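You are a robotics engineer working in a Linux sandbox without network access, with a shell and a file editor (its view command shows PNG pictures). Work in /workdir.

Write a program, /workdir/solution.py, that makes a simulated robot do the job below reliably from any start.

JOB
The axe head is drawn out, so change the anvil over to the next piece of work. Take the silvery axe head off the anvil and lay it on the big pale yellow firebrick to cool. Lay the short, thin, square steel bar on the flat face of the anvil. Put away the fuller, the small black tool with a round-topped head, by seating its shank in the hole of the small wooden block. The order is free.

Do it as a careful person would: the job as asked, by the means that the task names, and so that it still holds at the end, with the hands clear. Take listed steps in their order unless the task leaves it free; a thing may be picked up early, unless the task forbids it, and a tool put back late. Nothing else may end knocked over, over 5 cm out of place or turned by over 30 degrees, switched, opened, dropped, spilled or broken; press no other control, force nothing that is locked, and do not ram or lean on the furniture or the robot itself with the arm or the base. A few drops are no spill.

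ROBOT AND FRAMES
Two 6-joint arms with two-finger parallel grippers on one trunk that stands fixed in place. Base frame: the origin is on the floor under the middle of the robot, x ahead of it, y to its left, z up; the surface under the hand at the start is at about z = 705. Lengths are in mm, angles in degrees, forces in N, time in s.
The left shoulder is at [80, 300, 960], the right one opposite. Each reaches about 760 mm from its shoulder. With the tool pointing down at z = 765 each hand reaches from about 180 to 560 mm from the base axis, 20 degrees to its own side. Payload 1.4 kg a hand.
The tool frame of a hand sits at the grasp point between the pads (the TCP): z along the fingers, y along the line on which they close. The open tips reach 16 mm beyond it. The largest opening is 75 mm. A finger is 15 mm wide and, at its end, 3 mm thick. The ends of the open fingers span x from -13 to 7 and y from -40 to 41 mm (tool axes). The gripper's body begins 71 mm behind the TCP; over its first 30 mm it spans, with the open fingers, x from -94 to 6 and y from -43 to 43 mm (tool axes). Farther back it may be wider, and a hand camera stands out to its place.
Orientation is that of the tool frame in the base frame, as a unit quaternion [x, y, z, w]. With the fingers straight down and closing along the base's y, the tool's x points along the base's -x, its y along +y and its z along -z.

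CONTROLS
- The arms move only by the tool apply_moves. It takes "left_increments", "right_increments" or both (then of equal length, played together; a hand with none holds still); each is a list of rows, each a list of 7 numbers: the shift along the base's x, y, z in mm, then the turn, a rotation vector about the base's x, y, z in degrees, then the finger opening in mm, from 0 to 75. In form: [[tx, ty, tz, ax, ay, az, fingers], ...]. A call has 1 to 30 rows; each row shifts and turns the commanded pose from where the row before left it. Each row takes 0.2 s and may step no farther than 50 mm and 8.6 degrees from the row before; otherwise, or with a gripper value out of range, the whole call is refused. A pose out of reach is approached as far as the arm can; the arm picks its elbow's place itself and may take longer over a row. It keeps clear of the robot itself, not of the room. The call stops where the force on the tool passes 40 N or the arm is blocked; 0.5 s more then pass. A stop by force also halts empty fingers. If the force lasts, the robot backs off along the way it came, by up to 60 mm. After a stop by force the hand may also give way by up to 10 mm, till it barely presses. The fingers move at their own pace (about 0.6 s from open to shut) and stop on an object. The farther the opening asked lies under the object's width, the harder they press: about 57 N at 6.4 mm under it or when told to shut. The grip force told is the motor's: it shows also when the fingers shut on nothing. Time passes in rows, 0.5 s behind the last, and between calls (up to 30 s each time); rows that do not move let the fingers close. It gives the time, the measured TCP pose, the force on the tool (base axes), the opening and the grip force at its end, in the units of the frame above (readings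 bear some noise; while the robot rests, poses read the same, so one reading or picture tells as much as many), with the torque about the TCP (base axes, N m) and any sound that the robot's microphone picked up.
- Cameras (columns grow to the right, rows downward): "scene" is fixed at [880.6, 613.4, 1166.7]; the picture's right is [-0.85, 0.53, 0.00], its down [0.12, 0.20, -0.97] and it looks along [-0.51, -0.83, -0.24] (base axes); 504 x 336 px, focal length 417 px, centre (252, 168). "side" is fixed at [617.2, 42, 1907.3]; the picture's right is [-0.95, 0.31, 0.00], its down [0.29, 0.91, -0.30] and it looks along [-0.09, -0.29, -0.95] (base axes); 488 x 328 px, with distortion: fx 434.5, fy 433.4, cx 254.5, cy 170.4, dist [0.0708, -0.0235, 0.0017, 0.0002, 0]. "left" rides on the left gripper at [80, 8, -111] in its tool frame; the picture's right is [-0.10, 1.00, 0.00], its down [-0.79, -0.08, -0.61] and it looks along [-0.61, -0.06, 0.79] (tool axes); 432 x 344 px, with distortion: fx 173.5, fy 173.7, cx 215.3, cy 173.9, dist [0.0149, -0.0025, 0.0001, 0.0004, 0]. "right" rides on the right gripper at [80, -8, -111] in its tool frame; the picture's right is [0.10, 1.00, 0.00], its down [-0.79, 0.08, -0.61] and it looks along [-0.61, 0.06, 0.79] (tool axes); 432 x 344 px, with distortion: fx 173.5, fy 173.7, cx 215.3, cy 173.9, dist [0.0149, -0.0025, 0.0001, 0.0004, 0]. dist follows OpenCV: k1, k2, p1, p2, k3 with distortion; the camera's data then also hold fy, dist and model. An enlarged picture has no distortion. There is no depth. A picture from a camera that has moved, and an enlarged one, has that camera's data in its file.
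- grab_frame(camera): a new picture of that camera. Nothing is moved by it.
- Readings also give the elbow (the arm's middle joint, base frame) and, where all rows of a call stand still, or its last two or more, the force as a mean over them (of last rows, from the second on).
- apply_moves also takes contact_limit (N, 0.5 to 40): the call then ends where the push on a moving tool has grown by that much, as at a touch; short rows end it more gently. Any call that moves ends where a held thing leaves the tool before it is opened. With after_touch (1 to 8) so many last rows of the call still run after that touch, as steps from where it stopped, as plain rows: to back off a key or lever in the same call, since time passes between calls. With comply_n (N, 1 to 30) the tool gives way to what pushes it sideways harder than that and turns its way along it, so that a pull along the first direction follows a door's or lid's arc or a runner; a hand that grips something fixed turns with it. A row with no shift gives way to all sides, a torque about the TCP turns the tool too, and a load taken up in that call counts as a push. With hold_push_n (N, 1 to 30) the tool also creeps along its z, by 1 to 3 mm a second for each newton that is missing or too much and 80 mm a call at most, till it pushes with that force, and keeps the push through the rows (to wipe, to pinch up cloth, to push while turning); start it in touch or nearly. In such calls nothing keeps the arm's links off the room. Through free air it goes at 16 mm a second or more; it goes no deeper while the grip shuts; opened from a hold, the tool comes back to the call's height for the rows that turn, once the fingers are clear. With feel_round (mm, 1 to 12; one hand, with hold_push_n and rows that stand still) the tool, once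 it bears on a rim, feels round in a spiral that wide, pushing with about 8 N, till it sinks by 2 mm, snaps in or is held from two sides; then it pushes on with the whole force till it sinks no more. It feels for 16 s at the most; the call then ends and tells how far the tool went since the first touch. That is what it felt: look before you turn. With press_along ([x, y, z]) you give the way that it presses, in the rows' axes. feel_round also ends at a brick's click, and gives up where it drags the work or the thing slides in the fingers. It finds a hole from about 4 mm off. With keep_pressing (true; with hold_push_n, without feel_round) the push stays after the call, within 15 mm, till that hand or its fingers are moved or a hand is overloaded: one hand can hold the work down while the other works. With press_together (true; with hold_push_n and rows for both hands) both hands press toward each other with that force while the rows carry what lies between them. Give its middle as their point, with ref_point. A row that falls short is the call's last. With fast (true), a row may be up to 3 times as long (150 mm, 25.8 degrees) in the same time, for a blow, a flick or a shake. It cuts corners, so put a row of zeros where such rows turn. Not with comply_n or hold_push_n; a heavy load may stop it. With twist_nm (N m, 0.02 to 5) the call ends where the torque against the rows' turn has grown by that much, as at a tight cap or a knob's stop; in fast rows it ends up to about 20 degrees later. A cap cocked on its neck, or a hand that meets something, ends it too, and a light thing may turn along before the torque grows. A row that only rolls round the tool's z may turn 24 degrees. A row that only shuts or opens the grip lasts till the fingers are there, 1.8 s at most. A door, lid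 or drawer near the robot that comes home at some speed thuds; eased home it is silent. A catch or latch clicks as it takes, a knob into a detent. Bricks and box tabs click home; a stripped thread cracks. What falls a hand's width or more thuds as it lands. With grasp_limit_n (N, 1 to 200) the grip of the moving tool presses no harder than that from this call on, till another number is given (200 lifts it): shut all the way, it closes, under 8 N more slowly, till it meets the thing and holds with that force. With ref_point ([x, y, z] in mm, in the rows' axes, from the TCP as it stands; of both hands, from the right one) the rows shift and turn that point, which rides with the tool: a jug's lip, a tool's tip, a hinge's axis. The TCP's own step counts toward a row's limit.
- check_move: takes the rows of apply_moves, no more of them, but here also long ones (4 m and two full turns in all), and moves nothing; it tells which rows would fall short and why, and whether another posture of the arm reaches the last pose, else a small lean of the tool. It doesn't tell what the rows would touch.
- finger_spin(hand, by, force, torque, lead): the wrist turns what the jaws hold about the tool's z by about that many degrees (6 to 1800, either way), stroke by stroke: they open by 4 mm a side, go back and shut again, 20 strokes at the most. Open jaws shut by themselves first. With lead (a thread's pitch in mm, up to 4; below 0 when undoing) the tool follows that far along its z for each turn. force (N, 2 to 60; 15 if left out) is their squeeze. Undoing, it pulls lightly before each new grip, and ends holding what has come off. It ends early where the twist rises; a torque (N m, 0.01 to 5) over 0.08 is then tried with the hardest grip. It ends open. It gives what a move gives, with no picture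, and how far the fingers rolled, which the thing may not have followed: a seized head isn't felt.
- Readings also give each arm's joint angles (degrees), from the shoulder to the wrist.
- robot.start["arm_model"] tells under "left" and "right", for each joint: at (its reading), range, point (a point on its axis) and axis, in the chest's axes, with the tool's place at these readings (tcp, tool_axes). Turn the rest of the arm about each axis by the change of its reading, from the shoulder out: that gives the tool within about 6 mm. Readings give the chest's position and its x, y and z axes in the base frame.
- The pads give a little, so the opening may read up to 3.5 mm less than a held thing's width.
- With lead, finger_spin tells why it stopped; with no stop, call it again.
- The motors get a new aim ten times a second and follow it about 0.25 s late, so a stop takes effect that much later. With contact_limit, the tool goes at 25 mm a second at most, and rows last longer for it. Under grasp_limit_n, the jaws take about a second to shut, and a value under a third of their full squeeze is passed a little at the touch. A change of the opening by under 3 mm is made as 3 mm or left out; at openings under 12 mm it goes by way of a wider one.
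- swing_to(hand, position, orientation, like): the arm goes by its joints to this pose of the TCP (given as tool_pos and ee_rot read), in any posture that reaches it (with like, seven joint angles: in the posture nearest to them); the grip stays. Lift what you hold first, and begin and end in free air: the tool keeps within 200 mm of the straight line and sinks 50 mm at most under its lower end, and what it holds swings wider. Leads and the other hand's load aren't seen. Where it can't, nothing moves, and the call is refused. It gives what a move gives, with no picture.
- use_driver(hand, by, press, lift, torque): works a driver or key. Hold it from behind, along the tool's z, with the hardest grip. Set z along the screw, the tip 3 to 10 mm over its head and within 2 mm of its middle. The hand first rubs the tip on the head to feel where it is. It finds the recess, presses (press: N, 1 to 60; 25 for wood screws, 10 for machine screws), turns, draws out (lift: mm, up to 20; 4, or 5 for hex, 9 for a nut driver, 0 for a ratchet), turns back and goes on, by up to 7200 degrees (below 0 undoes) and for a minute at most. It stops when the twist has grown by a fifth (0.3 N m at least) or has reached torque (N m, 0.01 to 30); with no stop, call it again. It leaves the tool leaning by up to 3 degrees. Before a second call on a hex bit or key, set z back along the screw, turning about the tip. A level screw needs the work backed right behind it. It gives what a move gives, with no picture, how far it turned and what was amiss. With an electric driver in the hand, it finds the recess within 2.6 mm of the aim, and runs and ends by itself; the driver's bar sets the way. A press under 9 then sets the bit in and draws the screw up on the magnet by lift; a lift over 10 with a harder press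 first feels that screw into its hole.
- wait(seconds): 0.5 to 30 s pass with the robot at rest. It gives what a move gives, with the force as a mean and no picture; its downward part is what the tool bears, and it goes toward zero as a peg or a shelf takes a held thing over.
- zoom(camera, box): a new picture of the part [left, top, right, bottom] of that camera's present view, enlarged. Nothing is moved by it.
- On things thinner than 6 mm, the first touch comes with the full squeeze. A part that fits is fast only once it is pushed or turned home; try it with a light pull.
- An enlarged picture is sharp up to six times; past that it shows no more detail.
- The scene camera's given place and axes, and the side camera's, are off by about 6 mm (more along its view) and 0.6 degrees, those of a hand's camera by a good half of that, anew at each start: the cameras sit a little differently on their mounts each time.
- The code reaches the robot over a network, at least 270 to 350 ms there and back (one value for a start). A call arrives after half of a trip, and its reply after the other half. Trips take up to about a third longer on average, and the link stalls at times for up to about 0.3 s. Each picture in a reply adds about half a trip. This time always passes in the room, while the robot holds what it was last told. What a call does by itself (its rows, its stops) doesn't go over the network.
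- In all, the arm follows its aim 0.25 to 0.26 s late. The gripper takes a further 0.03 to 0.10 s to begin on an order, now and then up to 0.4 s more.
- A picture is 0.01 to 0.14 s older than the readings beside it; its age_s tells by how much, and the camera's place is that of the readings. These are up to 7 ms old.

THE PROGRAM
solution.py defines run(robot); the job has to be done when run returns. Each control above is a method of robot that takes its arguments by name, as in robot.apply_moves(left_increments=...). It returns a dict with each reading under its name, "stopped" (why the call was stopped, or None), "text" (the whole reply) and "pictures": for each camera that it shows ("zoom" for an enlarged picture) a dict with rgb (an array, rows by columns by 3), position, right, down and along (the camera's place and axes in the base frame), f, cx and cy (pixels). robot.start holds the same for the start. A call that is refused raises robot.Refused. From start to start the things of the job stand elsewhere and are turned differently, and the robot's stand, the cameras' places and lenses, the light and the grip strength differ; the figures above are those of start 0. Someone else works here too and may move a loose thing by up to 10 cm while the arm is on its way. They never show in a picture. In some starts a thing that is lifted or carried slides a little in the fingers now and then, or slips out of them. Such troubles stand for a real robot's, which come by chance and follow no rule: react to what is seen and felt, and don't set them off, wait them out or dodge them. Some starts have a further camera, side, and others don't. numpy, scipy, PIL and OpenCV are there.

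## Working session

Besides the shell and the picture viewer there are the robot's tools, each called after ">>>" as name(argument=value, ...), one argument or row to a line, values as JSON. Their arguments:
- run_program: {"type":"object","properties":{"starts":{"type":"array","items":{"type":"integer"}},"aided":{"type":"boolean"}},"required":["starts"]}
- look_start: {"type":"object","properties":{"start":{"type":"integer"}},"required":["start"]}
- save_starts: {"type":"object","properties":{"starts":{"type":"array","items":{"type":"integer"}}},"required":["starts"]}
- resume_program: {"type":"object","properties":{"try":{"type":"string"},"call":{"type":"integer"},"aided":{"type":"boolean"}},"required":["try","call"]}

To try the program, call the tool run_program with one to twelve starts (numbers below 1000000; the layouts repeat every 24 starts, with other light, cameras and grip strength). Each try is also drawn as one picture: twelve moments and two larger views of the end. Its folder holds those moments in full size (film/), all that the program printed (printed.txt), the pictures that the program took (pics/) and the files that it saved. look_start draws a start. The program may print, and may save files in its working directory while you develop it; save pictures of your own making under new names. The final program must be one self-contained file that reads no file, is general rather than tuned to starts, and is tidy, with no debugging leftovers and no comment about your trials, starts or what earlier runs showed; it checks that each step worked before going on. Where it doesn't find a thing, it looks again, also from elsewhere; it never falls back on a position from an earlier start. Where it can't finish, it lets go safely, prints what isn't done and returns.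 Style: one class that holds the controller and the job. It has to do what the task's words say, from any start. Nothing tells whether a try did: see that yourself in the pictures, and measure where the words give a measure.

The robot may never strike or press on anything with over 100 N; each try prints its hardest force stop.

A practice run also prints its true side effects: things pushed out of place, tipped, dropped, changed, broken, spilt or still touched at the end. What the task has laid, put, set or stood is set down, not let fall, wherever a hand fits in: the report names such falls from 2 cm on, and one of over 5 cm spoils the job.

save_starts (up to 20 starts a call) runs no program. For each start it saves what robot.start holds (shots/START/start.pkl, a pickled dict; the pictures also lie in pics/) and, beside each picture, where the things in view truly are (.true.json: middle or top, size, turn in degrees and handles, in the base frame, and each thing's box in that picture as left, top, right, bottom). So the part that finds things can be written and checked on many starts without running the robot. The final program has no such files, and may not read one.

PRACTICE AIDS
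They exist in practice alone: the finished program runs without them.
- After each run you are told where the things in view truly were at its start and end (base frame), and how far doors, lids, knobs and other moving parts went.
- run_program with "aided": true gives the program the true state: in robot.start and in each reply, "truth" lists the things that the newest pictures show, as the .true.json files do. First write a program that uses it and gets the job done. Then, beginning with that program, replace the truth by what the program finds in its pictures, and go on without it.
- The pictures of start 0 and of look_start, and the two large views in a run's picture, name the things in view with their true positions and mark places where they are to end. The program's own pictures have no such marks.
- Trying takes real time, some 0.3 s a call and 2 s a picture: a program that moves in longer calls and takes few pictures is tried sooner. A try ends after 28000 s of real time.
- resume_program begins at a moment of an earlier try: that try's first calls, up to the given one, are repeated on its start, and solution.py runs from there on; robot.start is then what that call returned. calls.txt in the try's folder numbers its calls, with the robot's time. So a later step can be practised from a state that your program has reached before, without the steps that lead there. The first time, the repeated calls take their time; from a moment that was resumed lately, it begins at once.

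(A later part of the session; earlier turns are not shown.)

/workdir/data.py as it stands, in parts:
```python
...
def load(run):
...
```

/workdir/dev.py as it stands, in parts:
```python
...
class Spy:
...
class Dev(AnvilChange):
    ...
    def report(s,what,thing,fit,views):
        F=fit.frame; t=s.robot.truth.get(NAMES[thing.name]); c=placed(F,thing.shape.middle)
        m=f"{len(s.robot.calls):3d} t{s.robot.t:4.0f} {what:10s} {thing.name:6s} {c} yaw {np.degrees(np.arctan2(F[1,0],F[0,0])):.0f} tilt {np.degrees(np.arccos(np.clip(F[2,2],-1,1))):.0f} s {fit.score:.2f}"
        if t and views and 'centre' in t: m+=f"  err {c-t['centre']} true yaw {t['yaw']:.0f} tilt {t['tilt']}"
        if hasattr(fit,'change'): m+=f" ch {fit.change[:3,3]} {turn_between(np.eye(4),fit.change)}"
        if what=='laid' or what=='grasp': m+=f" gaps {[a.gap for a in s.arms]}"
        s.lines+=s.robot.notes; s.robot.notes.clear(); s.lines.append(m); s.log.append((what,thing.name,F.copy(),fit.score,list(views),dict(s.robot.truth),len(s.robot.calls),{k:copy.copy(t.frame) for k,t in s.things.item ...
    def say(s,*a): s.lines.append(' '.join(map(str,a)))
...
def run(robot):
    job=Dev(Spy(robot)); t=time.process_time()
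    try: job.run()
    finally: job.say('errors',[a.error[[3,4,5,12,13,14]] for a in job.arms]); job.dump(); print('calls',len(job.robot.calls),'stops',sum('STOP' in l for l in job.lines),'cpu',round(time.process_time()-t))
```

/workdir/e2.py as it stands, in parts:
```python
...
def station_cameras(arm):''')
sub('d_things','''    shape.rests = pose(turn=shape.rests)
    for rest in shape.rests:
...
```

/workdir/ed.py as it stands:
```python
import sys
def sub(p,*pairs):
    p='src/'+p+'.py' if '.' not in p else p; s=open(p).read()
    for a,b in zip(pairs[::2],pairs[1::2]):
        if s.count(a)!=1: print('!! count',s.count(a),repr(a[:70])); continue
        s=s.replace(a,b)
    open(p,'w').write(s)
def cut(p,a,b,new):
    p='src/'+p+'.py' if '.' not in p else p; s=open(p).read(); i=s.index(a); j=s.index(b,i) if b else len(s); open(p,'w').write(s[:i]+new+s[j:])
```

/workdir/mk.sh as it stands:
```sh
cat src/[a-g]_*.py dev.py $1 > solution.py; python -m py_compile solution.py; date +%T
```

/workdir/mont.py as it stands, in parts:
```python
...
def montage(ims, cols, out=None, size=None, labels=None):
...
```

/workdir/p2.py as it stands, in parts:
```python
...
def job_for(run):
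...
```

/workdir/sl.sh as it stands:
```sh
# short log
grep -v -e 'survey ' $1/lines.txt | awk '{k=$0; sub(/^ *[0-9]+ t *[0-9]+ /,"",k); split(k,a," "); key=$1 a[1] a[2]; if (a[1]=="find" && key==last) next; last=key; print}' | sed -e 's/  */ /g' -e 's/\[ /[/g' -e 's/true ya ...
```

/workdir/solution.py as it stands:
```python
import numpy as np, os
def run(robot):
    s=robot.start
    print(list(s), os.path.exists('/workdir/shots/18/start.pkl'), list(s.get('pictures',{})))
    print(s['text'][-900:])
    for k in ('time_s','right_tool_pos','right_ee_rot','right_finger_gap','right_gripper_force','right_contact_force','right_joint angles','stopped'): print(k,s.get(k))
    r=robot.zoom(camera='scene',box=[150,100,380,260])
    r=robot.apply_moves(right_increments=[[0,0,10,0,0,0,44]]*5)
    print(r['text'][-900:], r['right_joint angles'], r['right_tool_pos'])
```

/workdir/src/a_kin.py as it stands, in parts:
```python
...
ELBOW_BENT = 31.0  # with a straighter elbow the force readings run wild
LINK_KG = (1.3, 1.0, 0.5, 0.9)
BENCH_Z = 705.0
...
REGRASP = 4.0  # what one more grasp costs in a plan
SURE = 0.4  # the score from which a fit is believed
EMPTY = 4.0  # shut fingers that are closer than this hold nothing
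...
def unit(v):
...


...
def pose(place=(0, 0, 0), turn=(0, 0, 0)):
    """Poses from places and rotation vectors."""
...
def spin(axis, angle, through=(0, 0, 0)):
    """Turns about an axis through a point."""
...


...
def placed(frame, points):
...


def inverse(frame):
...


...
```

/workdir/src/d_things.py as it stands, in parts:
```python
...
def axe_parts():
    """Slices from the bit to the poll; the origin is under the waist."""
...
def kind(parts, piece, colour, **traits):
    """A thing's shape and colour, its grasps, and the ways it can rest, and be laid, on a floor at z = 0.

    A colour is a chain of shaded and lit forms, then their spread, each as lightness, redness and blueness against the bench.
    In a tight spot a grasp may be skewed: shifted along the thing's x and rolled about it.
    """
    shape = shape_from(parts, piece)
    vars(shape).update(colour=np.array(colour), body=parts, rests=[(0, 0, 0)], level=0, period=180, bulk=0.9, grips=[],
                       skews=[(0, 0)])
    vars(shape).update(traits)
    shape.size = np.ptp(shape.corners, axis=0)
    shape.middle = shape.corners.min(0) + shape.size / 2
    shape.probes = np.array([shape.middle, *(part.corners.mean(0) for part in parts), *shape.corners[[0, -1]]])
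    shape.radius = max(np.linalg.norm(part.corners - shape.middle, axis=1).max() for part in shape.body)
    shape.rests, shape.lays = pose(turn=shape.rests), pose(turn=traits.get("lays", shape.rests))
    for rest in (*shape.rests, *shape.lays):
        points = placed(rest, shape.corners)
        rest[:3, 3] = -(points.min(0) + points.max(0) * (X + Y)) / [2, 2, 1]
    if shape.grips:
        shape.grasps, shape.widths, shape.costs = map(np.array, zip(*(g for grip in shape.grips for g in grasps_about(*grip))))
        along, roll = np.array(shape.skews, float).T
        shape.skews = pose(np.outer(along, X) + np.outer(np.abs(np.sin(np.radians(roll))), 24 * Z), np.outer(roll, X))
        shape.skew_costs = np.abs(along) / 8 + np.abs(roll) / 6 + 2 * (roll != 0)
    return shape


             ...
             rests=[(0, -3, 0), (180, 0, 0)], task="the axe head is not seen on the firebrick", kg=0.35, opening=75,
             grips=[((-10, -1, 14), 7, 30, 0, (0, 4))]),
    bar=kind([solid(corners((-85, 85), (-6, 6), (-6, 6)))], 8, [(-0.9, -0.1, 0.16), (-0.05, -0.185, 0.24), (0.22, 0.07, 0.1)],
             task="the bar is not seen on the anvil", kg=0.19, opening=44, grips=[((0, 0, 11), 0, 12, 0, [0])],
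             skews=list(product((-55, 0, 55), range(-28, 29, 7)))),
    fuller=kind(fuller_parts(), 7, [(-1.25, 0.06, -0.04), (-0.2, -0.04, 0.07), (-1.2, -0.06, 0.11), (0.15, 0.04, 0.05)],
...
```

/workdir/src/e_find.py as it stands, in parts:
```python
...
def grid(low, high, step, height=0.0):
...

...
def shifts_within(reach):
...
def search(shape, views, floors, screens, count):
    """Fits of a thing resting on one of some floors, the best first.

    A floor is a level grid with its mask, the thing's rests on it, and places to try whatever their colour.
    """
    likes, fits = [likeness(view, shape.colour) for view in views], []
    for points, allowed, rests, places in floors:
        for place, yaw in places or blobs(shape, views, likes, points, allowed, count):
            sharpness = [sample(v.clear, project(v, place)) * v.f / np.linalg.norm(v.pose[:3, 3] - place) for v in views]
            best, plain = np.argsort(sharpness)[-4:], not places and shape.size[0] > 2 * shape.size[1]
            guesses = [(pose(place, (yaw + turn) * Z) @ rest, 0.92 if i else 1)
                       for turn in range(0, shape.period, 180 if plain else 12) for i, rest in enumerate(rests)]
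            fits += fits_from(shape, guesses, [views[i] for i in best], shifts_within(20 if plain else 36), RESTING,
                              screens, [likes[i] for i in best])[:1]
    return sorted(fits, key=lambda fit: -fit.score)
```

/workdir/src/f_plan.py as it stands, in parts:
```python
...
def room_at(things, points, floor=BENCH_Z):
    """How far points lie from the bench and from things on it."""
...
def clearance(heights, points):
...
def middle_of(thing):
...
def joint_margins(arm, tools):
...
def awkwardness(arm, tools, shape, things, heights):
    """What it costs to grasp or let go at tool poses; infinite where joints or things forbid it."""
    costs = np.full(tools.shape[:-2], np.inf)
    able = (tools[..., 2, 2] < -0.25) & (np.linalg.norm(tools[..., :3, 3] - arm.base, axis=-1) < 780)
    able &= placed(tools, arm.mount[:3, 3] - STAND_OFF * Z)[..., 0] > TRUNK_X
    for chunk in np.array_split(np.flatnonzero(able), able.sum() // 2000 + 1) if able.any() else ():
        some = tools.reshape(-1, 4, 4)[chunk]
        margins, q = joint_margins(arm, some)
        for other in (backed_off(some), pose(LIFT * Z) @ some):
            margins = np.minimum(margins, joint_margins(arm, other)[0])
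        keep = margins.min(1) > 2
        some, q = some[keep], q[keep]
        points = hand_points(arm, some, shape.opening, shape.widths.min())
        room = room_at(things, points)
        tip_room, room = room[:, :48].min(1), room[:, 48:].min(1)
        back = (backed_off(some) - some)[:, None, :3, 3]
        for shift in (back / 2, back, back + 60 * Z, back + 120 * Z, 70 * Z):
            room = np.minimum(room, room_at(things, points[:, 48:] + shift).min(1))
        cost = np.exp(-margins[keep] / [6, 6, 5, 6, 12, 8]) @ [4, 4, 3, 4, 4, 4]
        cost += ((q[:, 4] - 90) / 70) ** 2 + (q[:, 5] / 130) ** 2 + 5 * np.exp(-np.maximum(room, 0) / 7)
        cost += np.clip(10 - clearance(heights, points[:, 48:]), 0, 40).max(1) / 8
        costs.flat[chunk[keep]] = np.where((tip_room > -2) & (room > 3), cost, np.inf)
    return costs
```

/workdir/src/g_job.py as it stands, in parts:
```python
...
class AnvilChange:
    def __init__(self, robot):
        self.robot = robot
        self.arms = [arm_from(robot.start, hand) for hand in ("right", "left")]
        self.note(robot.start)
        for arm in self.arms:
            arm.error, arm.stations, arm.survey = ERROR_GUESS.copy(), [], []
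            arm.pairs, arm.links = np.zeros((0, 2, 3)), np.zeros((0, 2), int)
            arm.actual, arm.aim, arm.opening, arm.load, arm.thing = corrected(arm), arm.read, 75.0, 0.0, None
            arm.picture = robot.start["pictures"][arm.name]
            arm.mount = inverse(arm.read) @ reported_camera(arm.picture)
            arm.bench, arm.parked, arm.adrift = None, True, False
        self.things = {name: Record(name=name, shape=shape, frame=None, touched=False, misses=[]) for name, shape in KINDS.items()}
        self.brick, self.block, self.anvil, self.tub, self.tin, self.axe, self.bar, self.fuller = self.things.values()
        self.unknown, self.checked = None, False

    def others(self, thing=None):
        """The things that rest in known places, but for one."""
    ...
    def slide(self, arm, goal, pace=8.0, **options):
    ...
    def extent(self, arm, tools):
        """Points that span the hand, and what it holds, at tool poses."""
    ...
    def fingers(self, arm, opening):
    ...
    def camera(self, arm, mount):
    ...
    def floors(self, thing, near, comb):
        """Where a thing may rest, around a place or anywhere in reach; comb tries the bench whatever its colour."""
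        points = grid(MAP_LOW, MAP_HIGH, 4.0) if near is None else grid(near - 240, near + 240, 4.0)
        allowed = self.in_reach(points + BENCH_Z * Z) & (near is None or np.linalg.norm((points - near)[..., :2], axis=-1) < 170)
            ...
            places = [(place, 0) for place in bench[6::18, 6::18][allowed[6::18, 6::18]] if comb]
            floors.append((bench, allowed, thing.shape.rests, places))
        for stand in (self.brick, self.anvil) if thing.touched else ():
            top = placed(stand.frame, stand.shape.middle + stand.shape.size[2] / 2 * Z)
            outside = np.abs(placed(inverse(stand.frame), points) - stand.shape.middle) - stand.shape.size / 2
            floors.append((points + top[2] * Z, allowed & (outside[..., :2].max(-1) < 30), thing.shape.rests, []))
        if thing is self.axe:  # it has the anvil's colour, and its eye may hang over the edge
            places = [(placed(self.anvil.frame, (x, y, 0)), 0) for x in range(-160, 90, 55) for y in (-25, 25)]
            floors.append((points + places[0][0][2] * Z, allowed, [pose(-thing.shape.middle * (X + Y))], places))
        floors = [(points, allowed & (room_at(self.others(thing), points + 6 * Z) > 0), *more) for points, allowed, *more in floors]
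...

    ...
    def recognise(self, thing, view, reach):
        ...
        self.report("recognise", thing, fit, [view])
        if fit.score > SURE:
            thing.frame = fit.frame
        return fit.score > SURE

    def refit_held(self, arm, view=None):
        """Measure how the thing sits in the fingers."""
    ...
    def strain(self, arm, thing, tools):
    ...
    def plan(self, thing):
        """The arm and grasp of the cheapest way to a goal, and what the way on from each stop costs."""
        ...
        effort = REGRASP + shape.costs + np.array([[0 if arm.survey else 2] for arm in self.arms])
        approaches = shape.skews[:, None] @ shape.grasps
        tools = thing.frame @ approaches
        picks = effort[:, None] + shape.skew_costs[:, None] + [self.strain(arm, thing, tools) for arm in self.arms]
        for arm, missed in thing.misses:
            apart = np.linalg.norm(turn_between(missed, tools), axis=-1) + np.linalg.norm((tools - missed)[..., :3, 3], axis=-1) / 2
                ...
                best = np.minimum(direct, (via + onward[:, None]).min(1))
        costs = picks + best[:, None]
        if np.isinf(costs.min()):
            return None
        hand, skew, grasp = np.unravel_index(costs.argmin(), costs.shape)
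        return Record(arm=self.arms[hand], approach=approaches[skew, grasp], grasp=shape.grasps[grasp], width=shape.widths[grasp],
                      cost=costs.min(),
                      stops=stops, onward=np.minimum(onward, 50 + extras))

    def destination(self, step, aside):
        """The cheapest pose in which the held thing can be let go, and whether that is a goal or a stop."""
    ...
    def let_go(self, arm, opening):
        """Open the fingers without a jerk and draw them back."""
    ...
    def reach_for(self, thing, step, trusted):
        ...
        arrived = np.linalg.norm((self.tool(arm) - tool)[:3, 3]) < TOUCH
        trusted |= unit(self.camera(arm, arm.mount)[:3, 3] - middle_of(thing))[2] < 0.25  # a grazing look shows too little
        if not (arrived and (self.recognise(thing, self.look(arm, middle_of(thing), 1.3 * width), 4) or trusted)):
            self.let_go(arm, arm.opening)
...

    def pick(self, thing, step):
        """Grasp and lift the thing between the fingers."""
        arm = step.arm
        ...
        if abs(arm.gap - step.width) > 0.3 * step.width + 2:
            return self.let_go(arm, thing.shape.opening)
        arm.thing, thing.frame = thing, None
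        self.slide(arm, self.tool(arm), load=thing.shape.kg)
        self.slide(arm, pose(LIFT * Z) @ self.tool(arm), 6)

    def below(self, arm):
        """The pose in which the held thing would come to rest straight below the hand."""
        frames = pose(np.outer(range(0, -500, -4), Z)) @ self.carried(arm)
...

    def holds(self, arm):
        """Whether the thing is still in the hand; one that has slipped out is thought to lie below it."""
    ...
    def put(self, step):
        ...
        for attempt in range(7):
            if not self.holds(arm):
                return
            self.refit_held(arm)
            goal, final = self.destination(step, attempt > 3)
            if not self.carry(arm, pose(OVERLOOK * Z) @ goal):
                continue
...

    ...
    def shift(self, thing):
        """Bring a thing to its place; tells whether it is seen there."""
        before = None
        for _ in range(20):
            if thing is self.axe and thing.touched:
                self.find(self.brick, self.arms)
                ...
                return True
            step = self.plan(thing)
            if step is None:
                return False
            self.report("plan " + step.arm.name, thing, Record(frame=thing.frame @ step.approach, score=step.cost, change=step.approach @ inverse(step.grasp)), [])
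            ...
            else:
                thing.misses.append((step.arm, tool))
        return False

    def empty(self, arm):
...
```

```bash
cd /workdir && python - <<'EOF'
from ed import *
sub('d_things','''    In a tight spot a grasp may be skewed: shifted along the thing's x and rolled about it.
''','''    To draw the thing out of a tight spot a grasp may be skewed: shifted along the thing's x and rolled about it.
''',
'''                       skews=[(0, 0)])''','''                       skews=[(0, 0)], leans=[])''',
'''skews=list(product((-55, 0, 55), range(-28, 29, 7)))),''','''skews=list(product((0, -55, 55), sorted(range(-28, 29, 7), key=abs))), leans=(8, 16, 26)),''',
'''             grips=[((-10, -1, 14), 7, 30, 0, (0, 4))]),''','''             grips=[((-10, -1, 14), 7, 30, 0, (0, 4))], leans=(15, 30)),''',
'''    for rest in (*shape.rests, *shape.lays):
''','''    shape.leans = [spin(Y, side * lean) @ rest for lean, side, rest in product(shape.leans, (-1, 1), shape.rests)]
    for rest in (*shape.rests, *shape.lays, *shape.leans):
''',
'''"""A thing's shape and colour, its grasps, and the ways it can rest, and be laid, on a floor at z = 0.''',
'''"""A thing's shape and colour, its grasps, and the ways it can rest, be laid and lean on a floor at z = 0.''')
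sub('e_find','''    A floor is a level grid with its mask, the thing's rests on it, and places to try whatever their colour.
''','''    A floor is a level grid with its mask, the thing's rests on it, how freely a fit may leave these, and
    places to try whatever their colour.
''',
'''    for points, allowed, rests, places in floors:''','''    for points, allowed, rests, spread, places in floors:''',
'''not places and shape.size[0] > 2 * shape.size[1]''','''not places and spread is RESTING and shape.size[0] > 2 * shape.size[1]''',
'''shifts_within(20 if plain else 36), RESTING,''','''shifts_within(20 if plain else 36), spread,''')
sub('g_job','''            floors.append((bench, allowed, thing.shape.rests, places))
''','''            floors.append((bench, allowed, thing.shape.rests, RESTING, places))
            if thing.dropped and thing.shape.leans:
                floors.append((bench, allowed, thing.shape.leans, LEANING, []))
''',
'''< 30), thing.shape.rests, []))''','''< 30), thing.shape.rests, RESTING, []))''',
'''[pose(-thing.shape.middle * (X + Y))], places))''','''[pose(-thing.shape.middle * (X + Y))], RESTING, places))''',
'''frame=None, touched=False, misses=[])''','''frame=None, touched=False, misses=[])''')
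EOF
sed -i 's/if thing.dropped and thing.shape.leans/if thing.touched and thing.shape.leans/' src/g_job.py; ls runs/017_start18 runs/017_start18/pics | head -30; ls runs/017_start18/pics | wc -l;  ls runs/017_start18/pics | sed -n 60,140p | tr '\n' ' '
```

```text
runs/017_start18:
calls.txt
film
film.png
pics
printed.txt
solution.py

runs/017_start18/pics:
000_left.json
000_left.png
000_right.json
000_right.png
000_scene.json
000_scene.png
000_side.json
000_side.png
002_right.json
002_right.png
005_right.json
005_right.png
008_right.json
008_right.png
011_right.json
011_right.png
013_right.json
013_right.png
016_right.json
016_right.png
019_right.json
984
098_zoom.png 1000_left.json 1000_left.png 1002_left.json 1002_left.png 1004_left.json 1004_left.png 1006_left.json 1006_left.png 1009_left.json 1009_left.png 1011_left.json 1011_left.png 1013_left.json 1013_left.png 1015_zoom.json 1015_zoom.png 1017_zoom.json 1017_zoom.png 1019_zoom.json 1019_zoom.png 101_zoom.json 101_zoom.png 1021_zoom.json 1021_zoom.png 1031_zoom.json 1031_zoom.png 1033_zoom.json 1033_zoom.png 1035_zoom.json 1035_zoom.png 1037_zoom.json 1037_zoom.png 1043_zoom.json 1043_zoom.png 1045_zoom.json 1045_zoom.png 1047_zoom.json 1047_zoom.png 1049_zoom.json 1049_zoom.png 1056_right.json 1056_right.png 1058_right.json 1058_right.png 105_zoom.json 105_zoom.png 1060_right.json 1060_right.png 1062_right.json 1062_right.png 1068_right.json 1068_right.png 1070_right.json 1070_right.png 1072_right.json 1072_right.png 1074_right.json 1074_right.png 1080_right.json 1080_right.png 1082_right.json 1082_right.png 1084_right.json 1084_right.png 1086_right.json 1086_right.png 1092_right.json 1092_right.png 1094_right.json 1094_right.png 1096_right.json 1096_right.png 1098_right.json 1098_right.png 1104_right.json 1104_right.png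 1106_right.json 1106_right.png 1108_right.json 1108_right.png 
```

```bash
cd /workdir && python - <<'EOF'
from ed import *
sub('e_find','spread is RESTING','spread == RESTING')
sub('g_job','''        costs = picks + best[:, None]
''','''        costs = picks + best[:, None]
        costs[:, 1:] = picks[:, 1:] + best.min() + REGRASP
''','''                      cost=costs.min(),
                      stops=stops,''','''                      cost=costs.min(),
                      skewed=skew > 0, stops=stops,''',
'''        trusted |= unit(self.camera(arm, arm.mount)[:3, 3] - middle_of(thing))[2] < 0.25  # a grazing look shows too little
''','''        sight = np.linspace(self.camera(arm, arm.mount)[:3, 3], middle_of(thing), 30)
        trusted |= unit(sight[0] - sight[-1])[2] < 0.25 or room_at(self.others(thing), sight[:-5]).min() < 2  # no fair look
''',
'''        if fit.score > SURE:
            thing.frame = fit.frame
        return fit.score > SURE
''','''        if fit.score > SURE:
            thing.frame = fit.frame
        return fit.score > (0.7 * SURE if thing is self.bar else SURE)  # seen end on, the bar shows little outline
''',
'''        """Grasp and lift the thing between the fingers."""''','''        """Grasp the thing between the fingers and lift it; a skewed grasp only draws it clear."""''',
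'''            return self.let_go(arm, thing.shape.opening)
        arm.thing, thing.frame = thing, None
''','''            return self.let_go(arm, thing.shape.opening)
        if step.skewed:
            return self.draw_clear(arm, thing)
        arm.thing, thing.frame = thing, None
''',
'''    def below(self, arm):
''','''    def draw_clear(self, arm, thing):
        """Draw the gripped thing along the bench to where a plain grasp is easy, and let it go."""
        tool, shifts = self.tool(arm), grid((-120, -120), (121, 121), 24).reshape(-1, 3)
        frames, points = pose(shifts) @ thing.frame, placed(thing.frame, thing.shape.middles[::3])
        ways = np.linspace(0 * shifts, shifts, 10, axis=1)[:, :, None] + 6 * Z
        rooms = room_at(self.others(thing), ways + np.concatenate([points, self.extent(arm, tool[None])[0]]), -1e4).min(-1)
        costs = np.min([self.strain(hand, thing, frames[:, None] @ thing.shape.grasps).min(1) for hand in self.arms], axis=0)
        costs = np.minimum(costs, 20) + np.linalg.norm(shifts, axis=1) / 40 + 4 * np.maximum(np.minimum(rooms[:, 0], 5) - rooms.min(1), 0)
        costs += np.clip(-clearance(self.unknown, points + ways[:, -1] + 12 * Z), 0, 40).mean(1) / 4
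        best = np.argmin(costs + 20 * (joint_margins(arm, pose(shifts) @ tool)[0].min(1) < 3))
        self.say("   draw", shifts[best], costs[best])
        self.slide(arm, pose(8 * Z) @ tool, 3)
        self.slide(arm, pose(shifts[best] + 6 * Z) @ tool, 5)
        thing.frame = frames[best]
        self.let_go(arm, thing.shape.opening)

    def below(self, arm):
''',
'''        before = None
        for _ in range(20):
''','''        before, deadline = None, min(self.time + PATIENCE, TIME_LIMIT)
        while True:
''',
'''            step = self.plan(thing)
            if step is None:
''','''            step = self.plan(thing) if self.time < deadline else None
            if step is None:
''',
'''                thing.misses.append((step.arm, tool))
        return False
''','''                thing.misses.append((step.arm, tool))
''',
'''            if not self.holds(arm):
                return
            self.refit_held(arm)
            goal, final = self.destination(step, attempt > 3)
            if not self.carry''','''            if not self.holds(arm) or self.time > TIME_LIMIT:
                return
            self.refit_held(arm)
            goal, final = self.destination(step, attempt > 3)
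            if not self.carry''')
sub('f_plan','''        keep = margins.min(1) > 2
''','''        keep = (margins > MARGINS).all(1) & (q[:, 3] > WRIST_RAISED)
''','''(tip_room > -2) & (room > 3), cost''','''(tip_room > -2) & (room > 3) & (cost < MOST_STRAIN), cost''')
sub('a_kin','''LINK_KG =''','''WRIST_RAISED = -72.0  # with the wrist bent up further the forearm comes near the bench
MARGINS = (2, 2, 2, 5, 4, 4)  # how far a grasp keeps the joints from their ends
LINK_KG =''','''SURE = 0.4''','''MOST_STRAIN = 13.0  # no grasp that costs more is tried
SURE = 0.4''')
EOF
cat > p4.py <<'EOF'
exec(open('p2.py').read().split("\nif __name__")[0])
rng=np.random.default_rng(int(sys.argv[1]))
for run in [RUNS[0],RUNS[1],RUNS[4]]:
    j=job_for(run); b=j.brick.frame[:3,3]; F0={k:t.frame for k,t in j.things.items()}; print(run,b)
    for name in sys.argv[2:]:
        t=j.things[name]; out=[]
        for k,f in F0.items(): j.things[k].frame=f
        if name!='axe': j.axe.frame=j.brick.frame@pose(64*Z)
        a=F0[name][:3,3]; g={'axe':j.brick,'bar':j.anvil,'fuller':j.block}[name].frame[:3,3]
        while len(out)<10:
            p=a+(g-a)*rng.random()+rng.normal(0,45,3); p[2]=705
            ri=rng.integers(len(t.shape.rests)); F=pose(p,rng.random()*360*Z)@t.shape.rests[ri]; P=placed(F,t.shape.middles)
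            if room_at(j.others(t),P+[0,0,2],-1e4).min()<3 or ((P[:,0]-b[0]+495)-(P[:,1]-b[1]-141)).max()>1235: continue
            r=[]
            for caps in ((-99,(2,)*6,99),(-72,(2,2,2,5,4,4),13)):
                WRIST_RAISED,MARGINS,MOST_STRAIN=caps; t.frame=F; s=j.plan(t); r.append('--' if s is None else f'{s.cost:.0f}{"s" if s.skewed else ""}')
            out.append(f'r{ri}:'+'/'.join(r))
        print(' ',name,*out,flush=True)
EOF
(timeout 560 python p4.py 0 axe bar > o0.txt 2>&1 &) ; timeout 560 python p4.py 1 fuller > o1.txt 2>&1; sleep 5; cat o0.txt o1.txt
```

```text
009_start1 [ 495. -141.  705.]
  axe r0:--/-- r0:12/12 r0:--/-- r0:--/-- r0:--/-- r0:--/-- r1:--/-- r0:--/-- r0:--/-- r0:--/--
  bar r0:--/-- r0:12s/12s r0:15s/15s r0:--/-- r0:14s/14s r0:9/9 r0:21s/21s r0:6/6 r0:11/11 r0:--/--
009_start2 [ 495. -212.  705.]
  axe r1:--/-- r0:--/-- r1:--/-- r1:--/-- r1:--/-- r0:--/-- r1:--/-- r1:--/-- r0:--/-- r0:--/--
009_start1 [ 495. -141.  705.]
  fuller r1:--/-- r1:24/24 r3:21/21 r3:16/16 r0:5/5 r4:--/-- r4:13/13 r0:6/6 r2:16/16 r1:16/16
```

```bash
cd /workdir && cat > p5.py <<'EOF'
exec(open('p2.py').read().split("\nif __name__")[0])
rng=np.random.default_rng(0)
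ims=[]
for run in [RUNS[0],RUNS[1],RUNS[4]]:
    j=job_for(run); b=j.brick.frame[:3,3]; F0={k:t.frame for k,t in j.things.items()}; print(run,b)
    for name in sys.argv[1:]:
        t=j.things[name]; out=[]; PP=[]
        for k,f in F0.items(): j.things[k].frame=f
        if name!='axe': j.axe.frame=j.brick.frame@pose(64*Z)
        a=F0[name][:3,3]; g={'axe':j.brick,'bar':j.anvil,'fuller':j.block}[name].frame[:3,3]
        while len(out)<60:
            p=a+(g-a)*rng.uniform(-.2,1.2)+rng.normal(0,55,3); p[2]=705
            ri=rng.integers(len(t.shape.rests)); F=pose(p,rng.random()*360*Z)@t.shape.rests[ri]; P=placed(F,t.shape.middles)
            if room_at(j.others(t),P+[0,0,2],-1e4).min()<3 or ((P[:,0]-b[0]+495)-(P[:,1]-b[1]-141)).max()>1235: continue
            t.frame=F; out.append([min(j.strain(arm,t,F@t.shape.grasps).min() for arm in j.arms),min(j.strain(arm,t,F@t.shape.skews[:,None]@t.shape.grasps).min() for arm in j.arms) if len(t.shape.skews)>1 else 99]); PP.append(F)
        out=np.array(out); print(' ',name,(out[:,0]<99).mean(),(out.min(1)<99).mean())
        im=np.full((450,450,3),255,np.uint8); px=lambda P: np.int32(np.stack([225-(P[:,1]-b[1]+80)*.6,300-(P[:,0]-b[0])*.6],1))
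        for o in j.others(t):
            for s in o.shape.body: cv2.polylines(im,[cv2.convexHull(px(placed(o.frame,s.corners)))],True,(120,120,120))
        for F,c in zip(PP,out): cv2.polylines(im,[cv2.convexHull(px(placed(F,t.shape.corners)))],True,(0,160,0) if c[0]<99 else (230,160,0) if c[1]<99 else (230,0,0))
        ims.append(im)
montage(ims,3,'pics/a.png')
EOF
timeout 560 python p5.py axe bar fuller
```

```text
009_start1 [ 495. -141.  705.]
  axe 0.11666666666666667 0.11666666666666667
  bar 0.43333333333333335 0.8666666666666667
  fuller 0.7833333333333333 0.7833333333333333
009_start2 [ 495. -212.  705.]
  axe 0.1 0.1
  bar 0.4 0.9
  fuller 0.8333333333333334 0.8333333333333334
009_start14 [ 530. -177.  705.]
  axe 0.18333333333333332 0.18333333333333332
  bar 0.36666666666666664 0.8666666666666667
  fuller 0.75 0.75
```

View /workdir/pics/a.png

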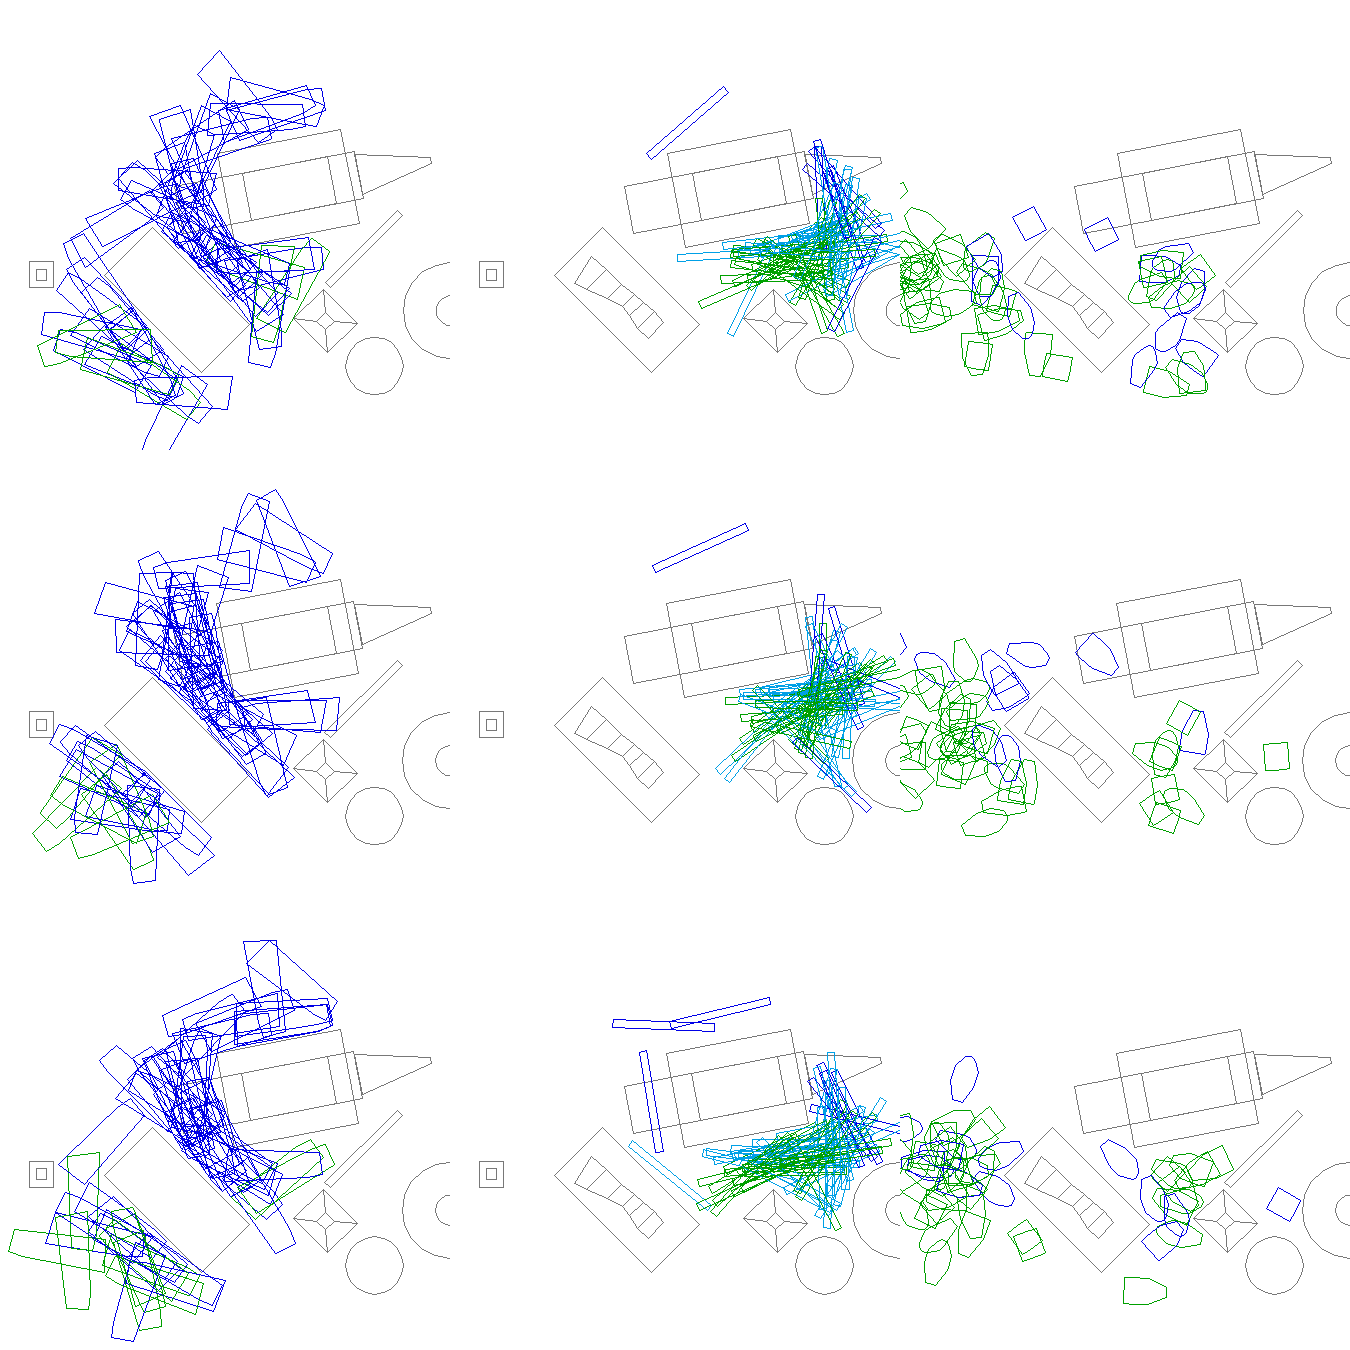

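```bash
cd /workdir && for d in runs/01[0-7]_start*; do [ -f $d/log.pkl ] && python - $d <<'EOF'
import pickle,sys,numpy as np
from types import SimpleNamespace
d=pickle.load(open(sys.argv[1]+'/log.pkl','rb')); C=d['calls']; prev=None; out=[]
for i,(n,k,r) in enumerate(C):
    t=r.get('text','')
    if r.get('stopped') and ('left' in r['stopped'] and 'tool' in r['stopped'] or 'slip' in r['stopped'] or 'held' in r['stopped']):
        rows=k.get('right_increments') or k.get('left_increments')
        ev=[e for e in d['log'] if e[0]=='grasp' and e[6]<=i][-1]
        out.append(f"call {i+1} {ev[1]} {r['time_s']-C[ev[6]-1][2]['time_s']:.0f}s after grasp at {r['right_tool_pos']} from {C[ev[6]-1][2]['right_tool_pos']} {r['stopped'][:70]}")
print(sys.argv[1],*out,sep='\n    ')
EOF
done 2>&1 | grep -B1 '^    '
```

```text
runs/011_start13
    call 106 fuller 13s after grasp at [537.2, 73.2, 887.0] from [542.7, 82.8, 752.8] stopped in row 19 (right hand): the held thing left the tool; the comm
--
runs/012_start14
    call 274 fuller 59s after grasp at [360.6, -375.7, 1075.6] from [361.0, -375.8, 1075.3] stopped in row 13 (left hand): the held thing left the tool; the comma
    call 296 fuller 12s after grasp at [366.1, -114.3, 859.3] from [359.8, -117.4, 771.2] stopped in row 8 (right hand): the held thing left the tool; the comma
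```

```bash
cd /workdir && grep -h STOP runs/01[0-7]_start*/lines.txt | cut -c1-120 | sed 's/STOP [0-9]*//; s/row [0-9]*//' | sort | uniq -c | sort -rn | head; sh sl.sh runs/017_start8 140 | grep -v -e 'miss False' -e ' goal ' -e lag -e arrive | head -60
```

```text
     18     'bow: [100.0, -241.0, 1218.9]\nright hand out of reach, approached as far as the arm can: ro'
     17     'lbow: [99.0, -241.2, 1219.1]\nright hand out of reach, approached as far as the arm can: ro'
      7     'lbow: [98.8, -242.0, 1219.1]\nright hand out of reach, approached as far as the arm can: ro'
      6     'lbow: [99.9, -240.2, 1218.8]\nright hand out of reach, approached as far as the arm can: ro'
      5     'stopped in  (right hand): the force on the tool passed its limit at 40 N (the readin'
      5     'rm can:  (row 1: joint 4 at its end (1 is at the shoulder); short by 12.0 mm and 2.0 '
      4     'stopped in  (right hand): the arm was blocked; the commanded pose is now the measure'
      3     'stopped in  (right hand): the force on the tool passed its limit at 40 N (the reading'
      3     'stopped in  (left hand): the held thing left the tool; the commanded pose is now the'
      3     'lbow: [99.1, -241.9, 1219.0]\nright hand out of reach, approached as far as the arm can: ro'
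 18 t 70 find axe [711.7 -334.5 918. ] y 12 t 0 s 0.76 err [-0.3 0.5 -8. ] T -169 t 0
 18 t 70 plan right axe [725.9 -331.1 933.4] y -161 t 120 s 7.09 ch [-0. -0. 0.] [0. 0. 0.]
 21 t 88 rec axe [717.4 -330.6 920.1] y 12 t 0 s 0.62 err [5.4 4.4 -5.9] T -169 t 0
 25 t 102 rec axe [718.9 -334.2 922.2] y 12 t 0 s 0.47 err [6.9 0.8 -3.8] T -169 t 0
 25 t 102 grasp axe [717.2 -329.8 918.9] y 12 t 0 s 0.00 gaps [74.9, 74.9]
 29 t 112 held axe [711.5 -331. 930.8] y 12 t 3 s 0.00 err [7.5 2. -4.2] T -171 t 3 ch [0. -0. 0.] [0. 0. 0.]
 32 t 126 rec brick [492.2 -138.5 732.8] y 45 t 0 s 0.72 err [-2.8 2.5 -4.2] T -135 t 0
 33 t 126 held axe [474.5 -162.4 861.9] y 53 t 1 s 0.00 err [1.5 7.6 -2.1] T -127 t 4 ch [2. 0.6 2.2] [1.7 0.7 -0.7]
 40 t 161 laid axe [483.8 -153.6 782.3] y 45 t 6 s 0.00 gaps [30.2, 74.9]
 47 t 181 find brick [491.7 -139.2 732.5] y 45 t 0 s 1.19 err [-3.3 1.8 -4.5] T -135 t 0
 51 t 188 find axe [477. -159.8 776. ] y 46 t 6 s 0.57 err [-4. 0.2 -5. ] T -134 t 4
 55 t 202 find bar [577.7 -451.3 704. ] y 135 t 0 s 0.66 err [-2.3 1.7 -7. ] T -45 t 0
 55 t 202 plan right bar [577.7 -451.3 722. ] y 135 t 145 s 8.93 ch [-0. -0. -0.] [0. 0. 0.]
 59 t 219 rec bar [577. -451.6 705.3] y 135 t 0 s 0.45 err [-3. 1.4 -5.7] T -45 t 0
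 62 t 231 rec bar [577.1 -451.5 705.4] y 135 t 0 s 0.40 err [-2.9 1.5 -5.6] T -45 t 0
 64 t 238 grasp bar [580.9 -454.5 705.5] y 135 t 1 s 0.00 gaps [23.7, 74.9]
 68 t 246 held bar [574.7 -453.5 730.8] y 134 t 1 s 0.00 err [-0.3 0.5 -5.2] T -45 t 1 ch [-1.8 -0.3 1.4] [-1.2 0.3 1.6]
 71 t 256 held bar [677.9 -333.7 1016.1] y 170 t 17 s 0.00 err [5.9 1.3 -4.9] T -10 t 18 ch [-1.7 0.6 2.1] [-1.1 1.2 0. ]
 77 t 284 laid bar [678. -330.3 927.1] y -180 t 14 s 0.00 gaps [11.2, 74.9]
 84 t 300 find bar [676.5 -332.3 919.4] y 0 t 0 s 0.79 err [1.5 0.7 -6.6] T 0 t 0
 88 t 310 find fuller [533.8 87.6 737.2] y -179 t 0 s 0.83 err [-3.2 2.6 -2.8] T -90 t 0
 88 t 310 plan right fuller [556. 87.9 726.8] y -179 t 135 s 8.07 ch [0. 0. 0.] [0. 0. 0.]
 91 t 329 rec fuller [537.4 86.1 738.8] y -180 t 0 s 0.92 err [0.4 1.1 -1.2] T -90 t 0
 95 t 344 rec fuller [537.8 88. 739.5] y -179 t 0 s 0.74 err [0.8 3. -0.5] T -90 t 0
 95 t 344 grasp fuller [537.8 86.3 739.4] y -180 t 0 s 0.00 gaps [74.9, 74.9]
 99 t 352 held fuller [536.3 84.8 761. ] y 180 t 3 s 0.00 err [1.3 2.8 -1. ] T -90 t 1 ch [-0.1 0.1 0.1] [-0.5 1.6 0.6]
 miss True [1. -0.8 -1.5 0.2 -0.1 -0.3]
 STOP 100 'stopped in row 11 (right hand): the held thing left the tool; the commanded pose is now th'
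110 t 381 find fuller [530.2 77.5 737.5] y -177 t 2 s 0.84 err [-2.8 2.5 -2.5] T -87 t 0
110 t 381 plan right fuller [553.2 79.5 722.7] y -178 t 139 s 7.82 ch [-0. 0. -0.] [0. 0. 0.]
113 t 404 rec fuller [533.7 76.3 738.5] y -176 t 2 s 0.93 err [0.7 1.3 -1.5] T -87 t 0
117 t 418 rec fuller [533.8 77.4 739.5] y -177 t 2 s 0.65 err [0.8 2.4 -0.5] T -87 t 0
117 t 418 grasp fuller [535. 75.7 740.5] y -176 t 2 s 0.00 gaps [74.9, 74.9]
121 t 426 held fuller [529.3 71.5 760. ] y -176 t 1 s 0.00 err [0.3 2.5 -1. ] T -87 t 1 ch [-0.1 -0.5 0.5] [0.3 1.4 -0.6]
127 t 448 rec block [458.1 -391.3 721. ] y 46 t 0 s 0.75
128 t 448 held fuller [456.8 -385.3 848.7] y 135 t 4 s 0.00 err [-1.2 -1.3 -3.3] T -135 t 5 ch [2. 0.5 -0.7] [-0.1 -3.6 0.1]
131 t 457 held fuller [454.1 -391.1 789.1] y 135 t 2 s 0.00 err [0.1 -3.1 -4.9] T -135 t 4 ch [0.7 -0.2 3.8] [0.2 -2.6 0.6]
131 t 457 rec block [458.8 -391.1 721.5] y 46 t 0 s 0.72
 end [-3.3 -1.9 10.3]
134 t 468 held fuller [455.1 -390.4 784.6] y 135 t 1 s 0.00 err [1.1 -2.4 -5.4] T -135 t 1 ch [0.2 -0. -0.1] [0.1 -0.9 -0.1]
134 t 468 rec block [459.2 -390.4 721.5] y 45 t 0 s 0.74
 end [-3.5 -1.3 5.7]
137 t 479 held fuller [456.9 -389.3 785.3] y 136 t 2 s 0.00 err [1.9 -2.3 -4.7] T -134 t 1 ch [-1. 0.7 -0. ] [0.1 -1.9 -0.5]
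137 t 479 rec block [459. -390.2 721.6] y 45 t 0 s 0.78
 end [-1.4 -0.5 6.3]
139 t 485 held fuller [454.9 -389.2 785. ] y 135 t 1 s 0.00 err [0.9 -3.2 -5. ] T -135 t 2 ch [-0.4 0.2 -0.2] [-0. 0.9 0.3]
139 t 485 rec block [459. -390.7 721.9] y 45 t 0 s 0.74
 end [-4.8 1. 5.6]
 depth [-0. -0.7 -13.1]
 seated [1.1 -0.1 -27.4]
144 t 513 laid fuller [460.3 -390.2 749.3] y 136 t 0 s 0.00 gaps [39.8, 74.9]
151 t 531 find fuller [456.4 -387.3 744.8] y 135 t 0 s 0.54 err [-2.6 1.7 -4.2] T -135 t 0
155 t 552 find brick [491.9 -139.9 733.1] y 45 t 0 s 0.87 err [-3.1 1.1 -3.9] T -135 t 0
159 t 559 find axe [476.8 -160.2 778.1] y 46 t 3 s 0.52 err [-4.2 -0.2 -2.9] T -134 t 4
163 t 575 find bar [676.6 -332.4 919.4] y 0 t 0 s 0.81 err [1.6 0.6 -6.6] T 0 t 0
167 t 584 find fuller [456.9 -387.4 744.1] y 135 t 0 s 0.56 err [-2.1 1.6 -4.9] T -135 t 0
errors [array([-3.2, -1. , 0.3, -1. , 0.5, 4.5]), array([0., 0., 0., 0., 0., 0.])]
```

```bash
cd /workdir && cat > p6.py <<'EOF'
exec(open('p2.py').read().split("\nif __name__")[0])
rng=np.random.default_rng(0)
def axe(opening,backs,skews):
    k=kind(axe_parts(), 10, KINDS['axe'].colour, period=360, rests=[(0, -3, 0), (180, 0, 0)], kg=0.35, opening=opening, grips=[((-10, -1, 11), 7, 30, 0, backs)], skews=skews)
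    return k
V=dict(a=KINDS['axe'],b=axe(75,(0,4,8),[(0,0)]),c=axe(58,(0,4,8),[(0,0)]),d=axe(58,(0,4,8),list(product((0,45,-35),(0,-12,12)))))
for run in [RUNS[0],RUNS[4]]:
    j=job_for(run); b=j.brick.frame[:3,3]; F0={k:t.frame for k,t in j.things.items()}; t=j.axe; out=[]; R=[]
    a=F0['axe'][:3,3]; g=b
    while len(out)<50:
        p=a+(g-a)*rng.uniform(0,1.3)+rng.normal(0,55,3); p[2]=705
        ri=rng.integers(2); F=pose(p,rng.random()*360*Z)@t.shape.rests[ri]; P=placed(F,t.shape.middles)
        if room_at(j.others(t),P+[0,0,2],-1e4).min()<3 or ((P[:,0]-b[0]+495)-(P[:,1]-b[1]-141)).max()>1235: continue
        r=[]
        for k,s in V.items():
            t.shape=s; t.frame=F; r.append(min(j.strain(arm,t,F@s.skews[:,None]@s.grasps).min() for arm in j.arms))
        out.append(r); R.append((ri,(p-b)@[1,-1,0]>0))
    out=np.array(out)<99; R=np.array(R)
    print(run,[ (m.sum(),out[m].mean(0).round(2).tolist()) for m in (R[:,0]==0,R[:,0]==1,R[:,1]==0,R[:,1]==1)])
print(KINDS['axe'].rests[:,2,3])
EOF
timeout 560 python p6.py
```

```text
009_start1 [(np.int64(22), [0.64, 0.59, 0.68, 0.77]), (np.int64(28), [0.0, 0.61, 0.64, 0.71]), (np.int64(34), [0.38, 0.85, 0.85, 0.97]), (np.int64(16), [0.06, 0.06, 0.25, 0.25])]
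009_start14 [(np.int64(25), [0.6, 0.6, 0.64, 0.8]), (np.int64(25), [0.0, 0.48, 0.48, 0.56]), (np.int64(29), [0.45, 0.86, 0.9, 0.97]), (np.int64(21), [0.1, 0.1, 0.1, 0.29])]
[ 4.37 21.4 ]
```

```bash
cd /workdir && python - <<'EOF'
from ed import *
sub('d_things','''grips=[((-10, -1, 14), 7, 30, 0, (0, 4))], leans=(15, 30)),''','''grips=[((-10, -1, 14), 7, 30, 0, (0, 4)), ((-10, -1, 4), 7, 30, 1, (0, 4))],
             skews=list(product((0, 45, -35), (0, -10, 10))), leans=(15, 30)),''',
'''        shape.skews = pose(np.outer(along, X) + np.outer(np.abs(np.sin(np.radians(roll))), 24 * Z), np.outer(roll, X))
''','''        shape.skews = pose(np.outer(along, X), np.outer(roll, X))
        shape.skew_rises = pose(np.outer(np.abs(np.sin(np.radians(roll))), (shape.opening / 2 + 2) * Z))
''')
sub('g_job','''        approaches = shape.skews[:, None] @ shape.grasps
        tools = thing.frame @ approaches
        picks = effort[:, None] + shape.skew_costs[:, None] + [self.strain(arm, thing, tools) for arm in self.arms]
''','''        tools = (shape.skew_rises @ thing.frame @ shape.skews)[:, None] @ shape.grasps
        picks = effort[:, None] + shape.skew_costs[:, None] + [self.strain(arm, thing, tools) for arm in self.arms]
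''','''        costs[:, 1:] = picks[:, 1:] + best.min() + REGRASP
''','''        costs[:, 1:] = picks[:, 1:] + best.min() + (REGRASP if middle_of(thing)[2] < BENCH_Z + 55 else np.inf)
''','''approach=approaches[skew, grasp], grasp''','''approach=inverse(thing.frame) @ tools[skew, grasp], grasp''')
EOF
timeout 560 python p5.py axe; python p2.py
```

```text
009_start1 [ 495. -141.  705.]
  axe 0.25 0.4166666666666667
009_start2 [ 495. -212.  705.]
  axe 0.18333333333333332 0.3
009_start14 [ 530. -177.  705.]
  axe 0.21666666666666667 0.3333333333333333
009_start1 [ 495. -141.  705.]
axe right cost 5.8 w30 pick [ 710. -325.  934.] lean 60 head 18 q[ -7.  51.  60.  12.  69. -13.] -> GOAL [ 471. -150.  787.] lean 63 head 52 q[  9.  35. 135. -45.  52. -24.] tilt 3 3.5s
bar right cost 9.2 w12 pick [ 580. -453.  722.] lean 30 head -45 q[-14.  62.  72.  19. 105.  28.] -> GOAL [ 669. -332.  947.] lean 45 head -9 q[-2. 49. 51. 35. 95.  5.] tilt 15 3.0s
fuller right cost 7.9 w40 pick [534.  85. 752.] lean 45 head 0 q[ 45.  70.  55.  20. 120.  35.] -> GOAL [ 458. -387.  763.] lean 45 head -45 q[ -4.  32. 130. -19. 117.  31.] tilt 0 1.1s
009_start2 [ 495. -212.  705.]
axe right cost 6.4 w30 pick [ 707. -397.  936.] lean 60 head 18 q[-14.  54.  53.  17.  62. -18.] -> GOAL [ 477. -215.  789.] lean 63 head 52 q[ -3.  34. 133. -36.  44. -33.] tilt 3 4.0s
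bar right cost 10.1 w12 pick [ 580. -523.  722.] lean 30 head -45 q[-21.  67.  63.  22. 102.  21.] -> stop [360.  28. 722.] lean 30 head 30 q[ 49.  45. 109.  -3. 100.  17.] tilt 0 3.2s
bar right cost 4.8 w12 pick [360.  28. 722.] lean 45 head 30 q[ 52.  43. 124. -31. 105.  16.] -> GOAL [ 681. -401.  941.] lean 51 head 1 q[-11.  49.  56.  25.  81.  -8.] tilt 6 2.4s
fuller right cost 6.5 w43 pick [537.  14. 759.] lean 35 head 90 q[ 28.  72.  44.  46.  60. -57.] -> GOAL [ 460. -460.  767.] lean 35 head -45 q[-18.  34. 117.  -4. 105.  22.] tilt 0 1.2s
009_start14 [ 530. -177.  705.]
axe right cost 6.6 w30 pick [ 746. -360.  934.] lean 70 head 18 q[-11.  58.  55.  -0.  63. -11.] -> GOAL [ 506. -186.  787.] lean 73 head 52 q[ -0.  44. 130. -58.  41. -21.] tilt 3 3.5s
bar right cost 11.4 w12 pick [ 615. -488.  722.] lean 30 head -45 q[-17.  74.  49.  31. 104.  25.] -> stop [392.  84. 722.] lean 30 head 30 q[ 51.  55.  89.   9. 100.  18.] tilt 0 2.8s
bar right cost 5.9 w12 pick [392.  84. 722.] lean 50 head 30 q[ 54.  51. 110. -29. 108.  16.] -> GOAL [ 716. -366.  941.] lean 56 head 1 q[-7. 54. 50. 20. 83. -5.] tilt 6 2.0s
fuller right cost 7.8 w40 pick [570.  49. 752.] lean 45 head 0 q[ 39.  70.  55.  18. 117.  30.] -> GOAL [ 493. -422.  763.] lean 45 head -45 q[ -9.  37. 120. -16. 114.  27.] tilt 0 0.9s
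```

```bash
cd /workdir && python - <<'EOF'
from ed import *
sub('dev.py','''    job=Dev(Spy(robot)); t=time.process_time()
''','''    spy=Spy(robot); resumed=robot.start['time_s']>1
    if resumed: spy.start=dict(robot.start,pictures={c:spy.grab_frame(camera=c)['pictures'][c] for c in ('left','right')})
    job=Dev(spy); t=time.process_time()
    if resumed:
        global TIME_LIMIT; TIME_LIMIT=job.time+900
        for x in (job.axe,job.bar): x.touched=True
        for a in job.arms: a.adrift=True
''','''s.lines+=s.robot.notes; s.robot.notes.clear(); s.lines.append(m);''','''s.lines+=s.robot.notes; s.robot.notes.clear(); s.lines.append(m); open('lines.txt','w').write('\\n'.join(s.lines)+'\\n');''')
EOF
sh mk.sh; sed -n '74,104p' runs/017_start18/calls.txt | cut -c1-120
```

```text
09:39:49
74 265.2 s apply_moves
75 265.5 s zoom
76 273.4 s apply_moves
77 278.4 s apply_moves
78 278.7 s zoom
79 283.5 s apply_moves
80 289.7 s apply_moves
81 290.1 s zoom
82 292.2 s apply_moves
83 297.0 s apply_moves
84 298.8 s apply_moves
85 301.1 s apply_moves
86 304.6 s apply_moves
87 305.0 s zoom
88 312.8 s apply_moves
89 320.5 s apply_moves
90 322.4 s wait
91 323.9 s apply_moves
92 326.0 s apply_moves
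93 332.8 s apply_moves
94 335.9 s apply_moves
95 337.4 s apply_moves
96 342.0 s apply_moves
97 346.6 s apply_moves
98 351.9 s apply_moves
99 352.3 s zoom
100 355.6 s apply_moves
101 355.9 s zoom
102 366.3 s apply_moves
103 366.7 s grab_frame
104 369.2 s apply_moves
```

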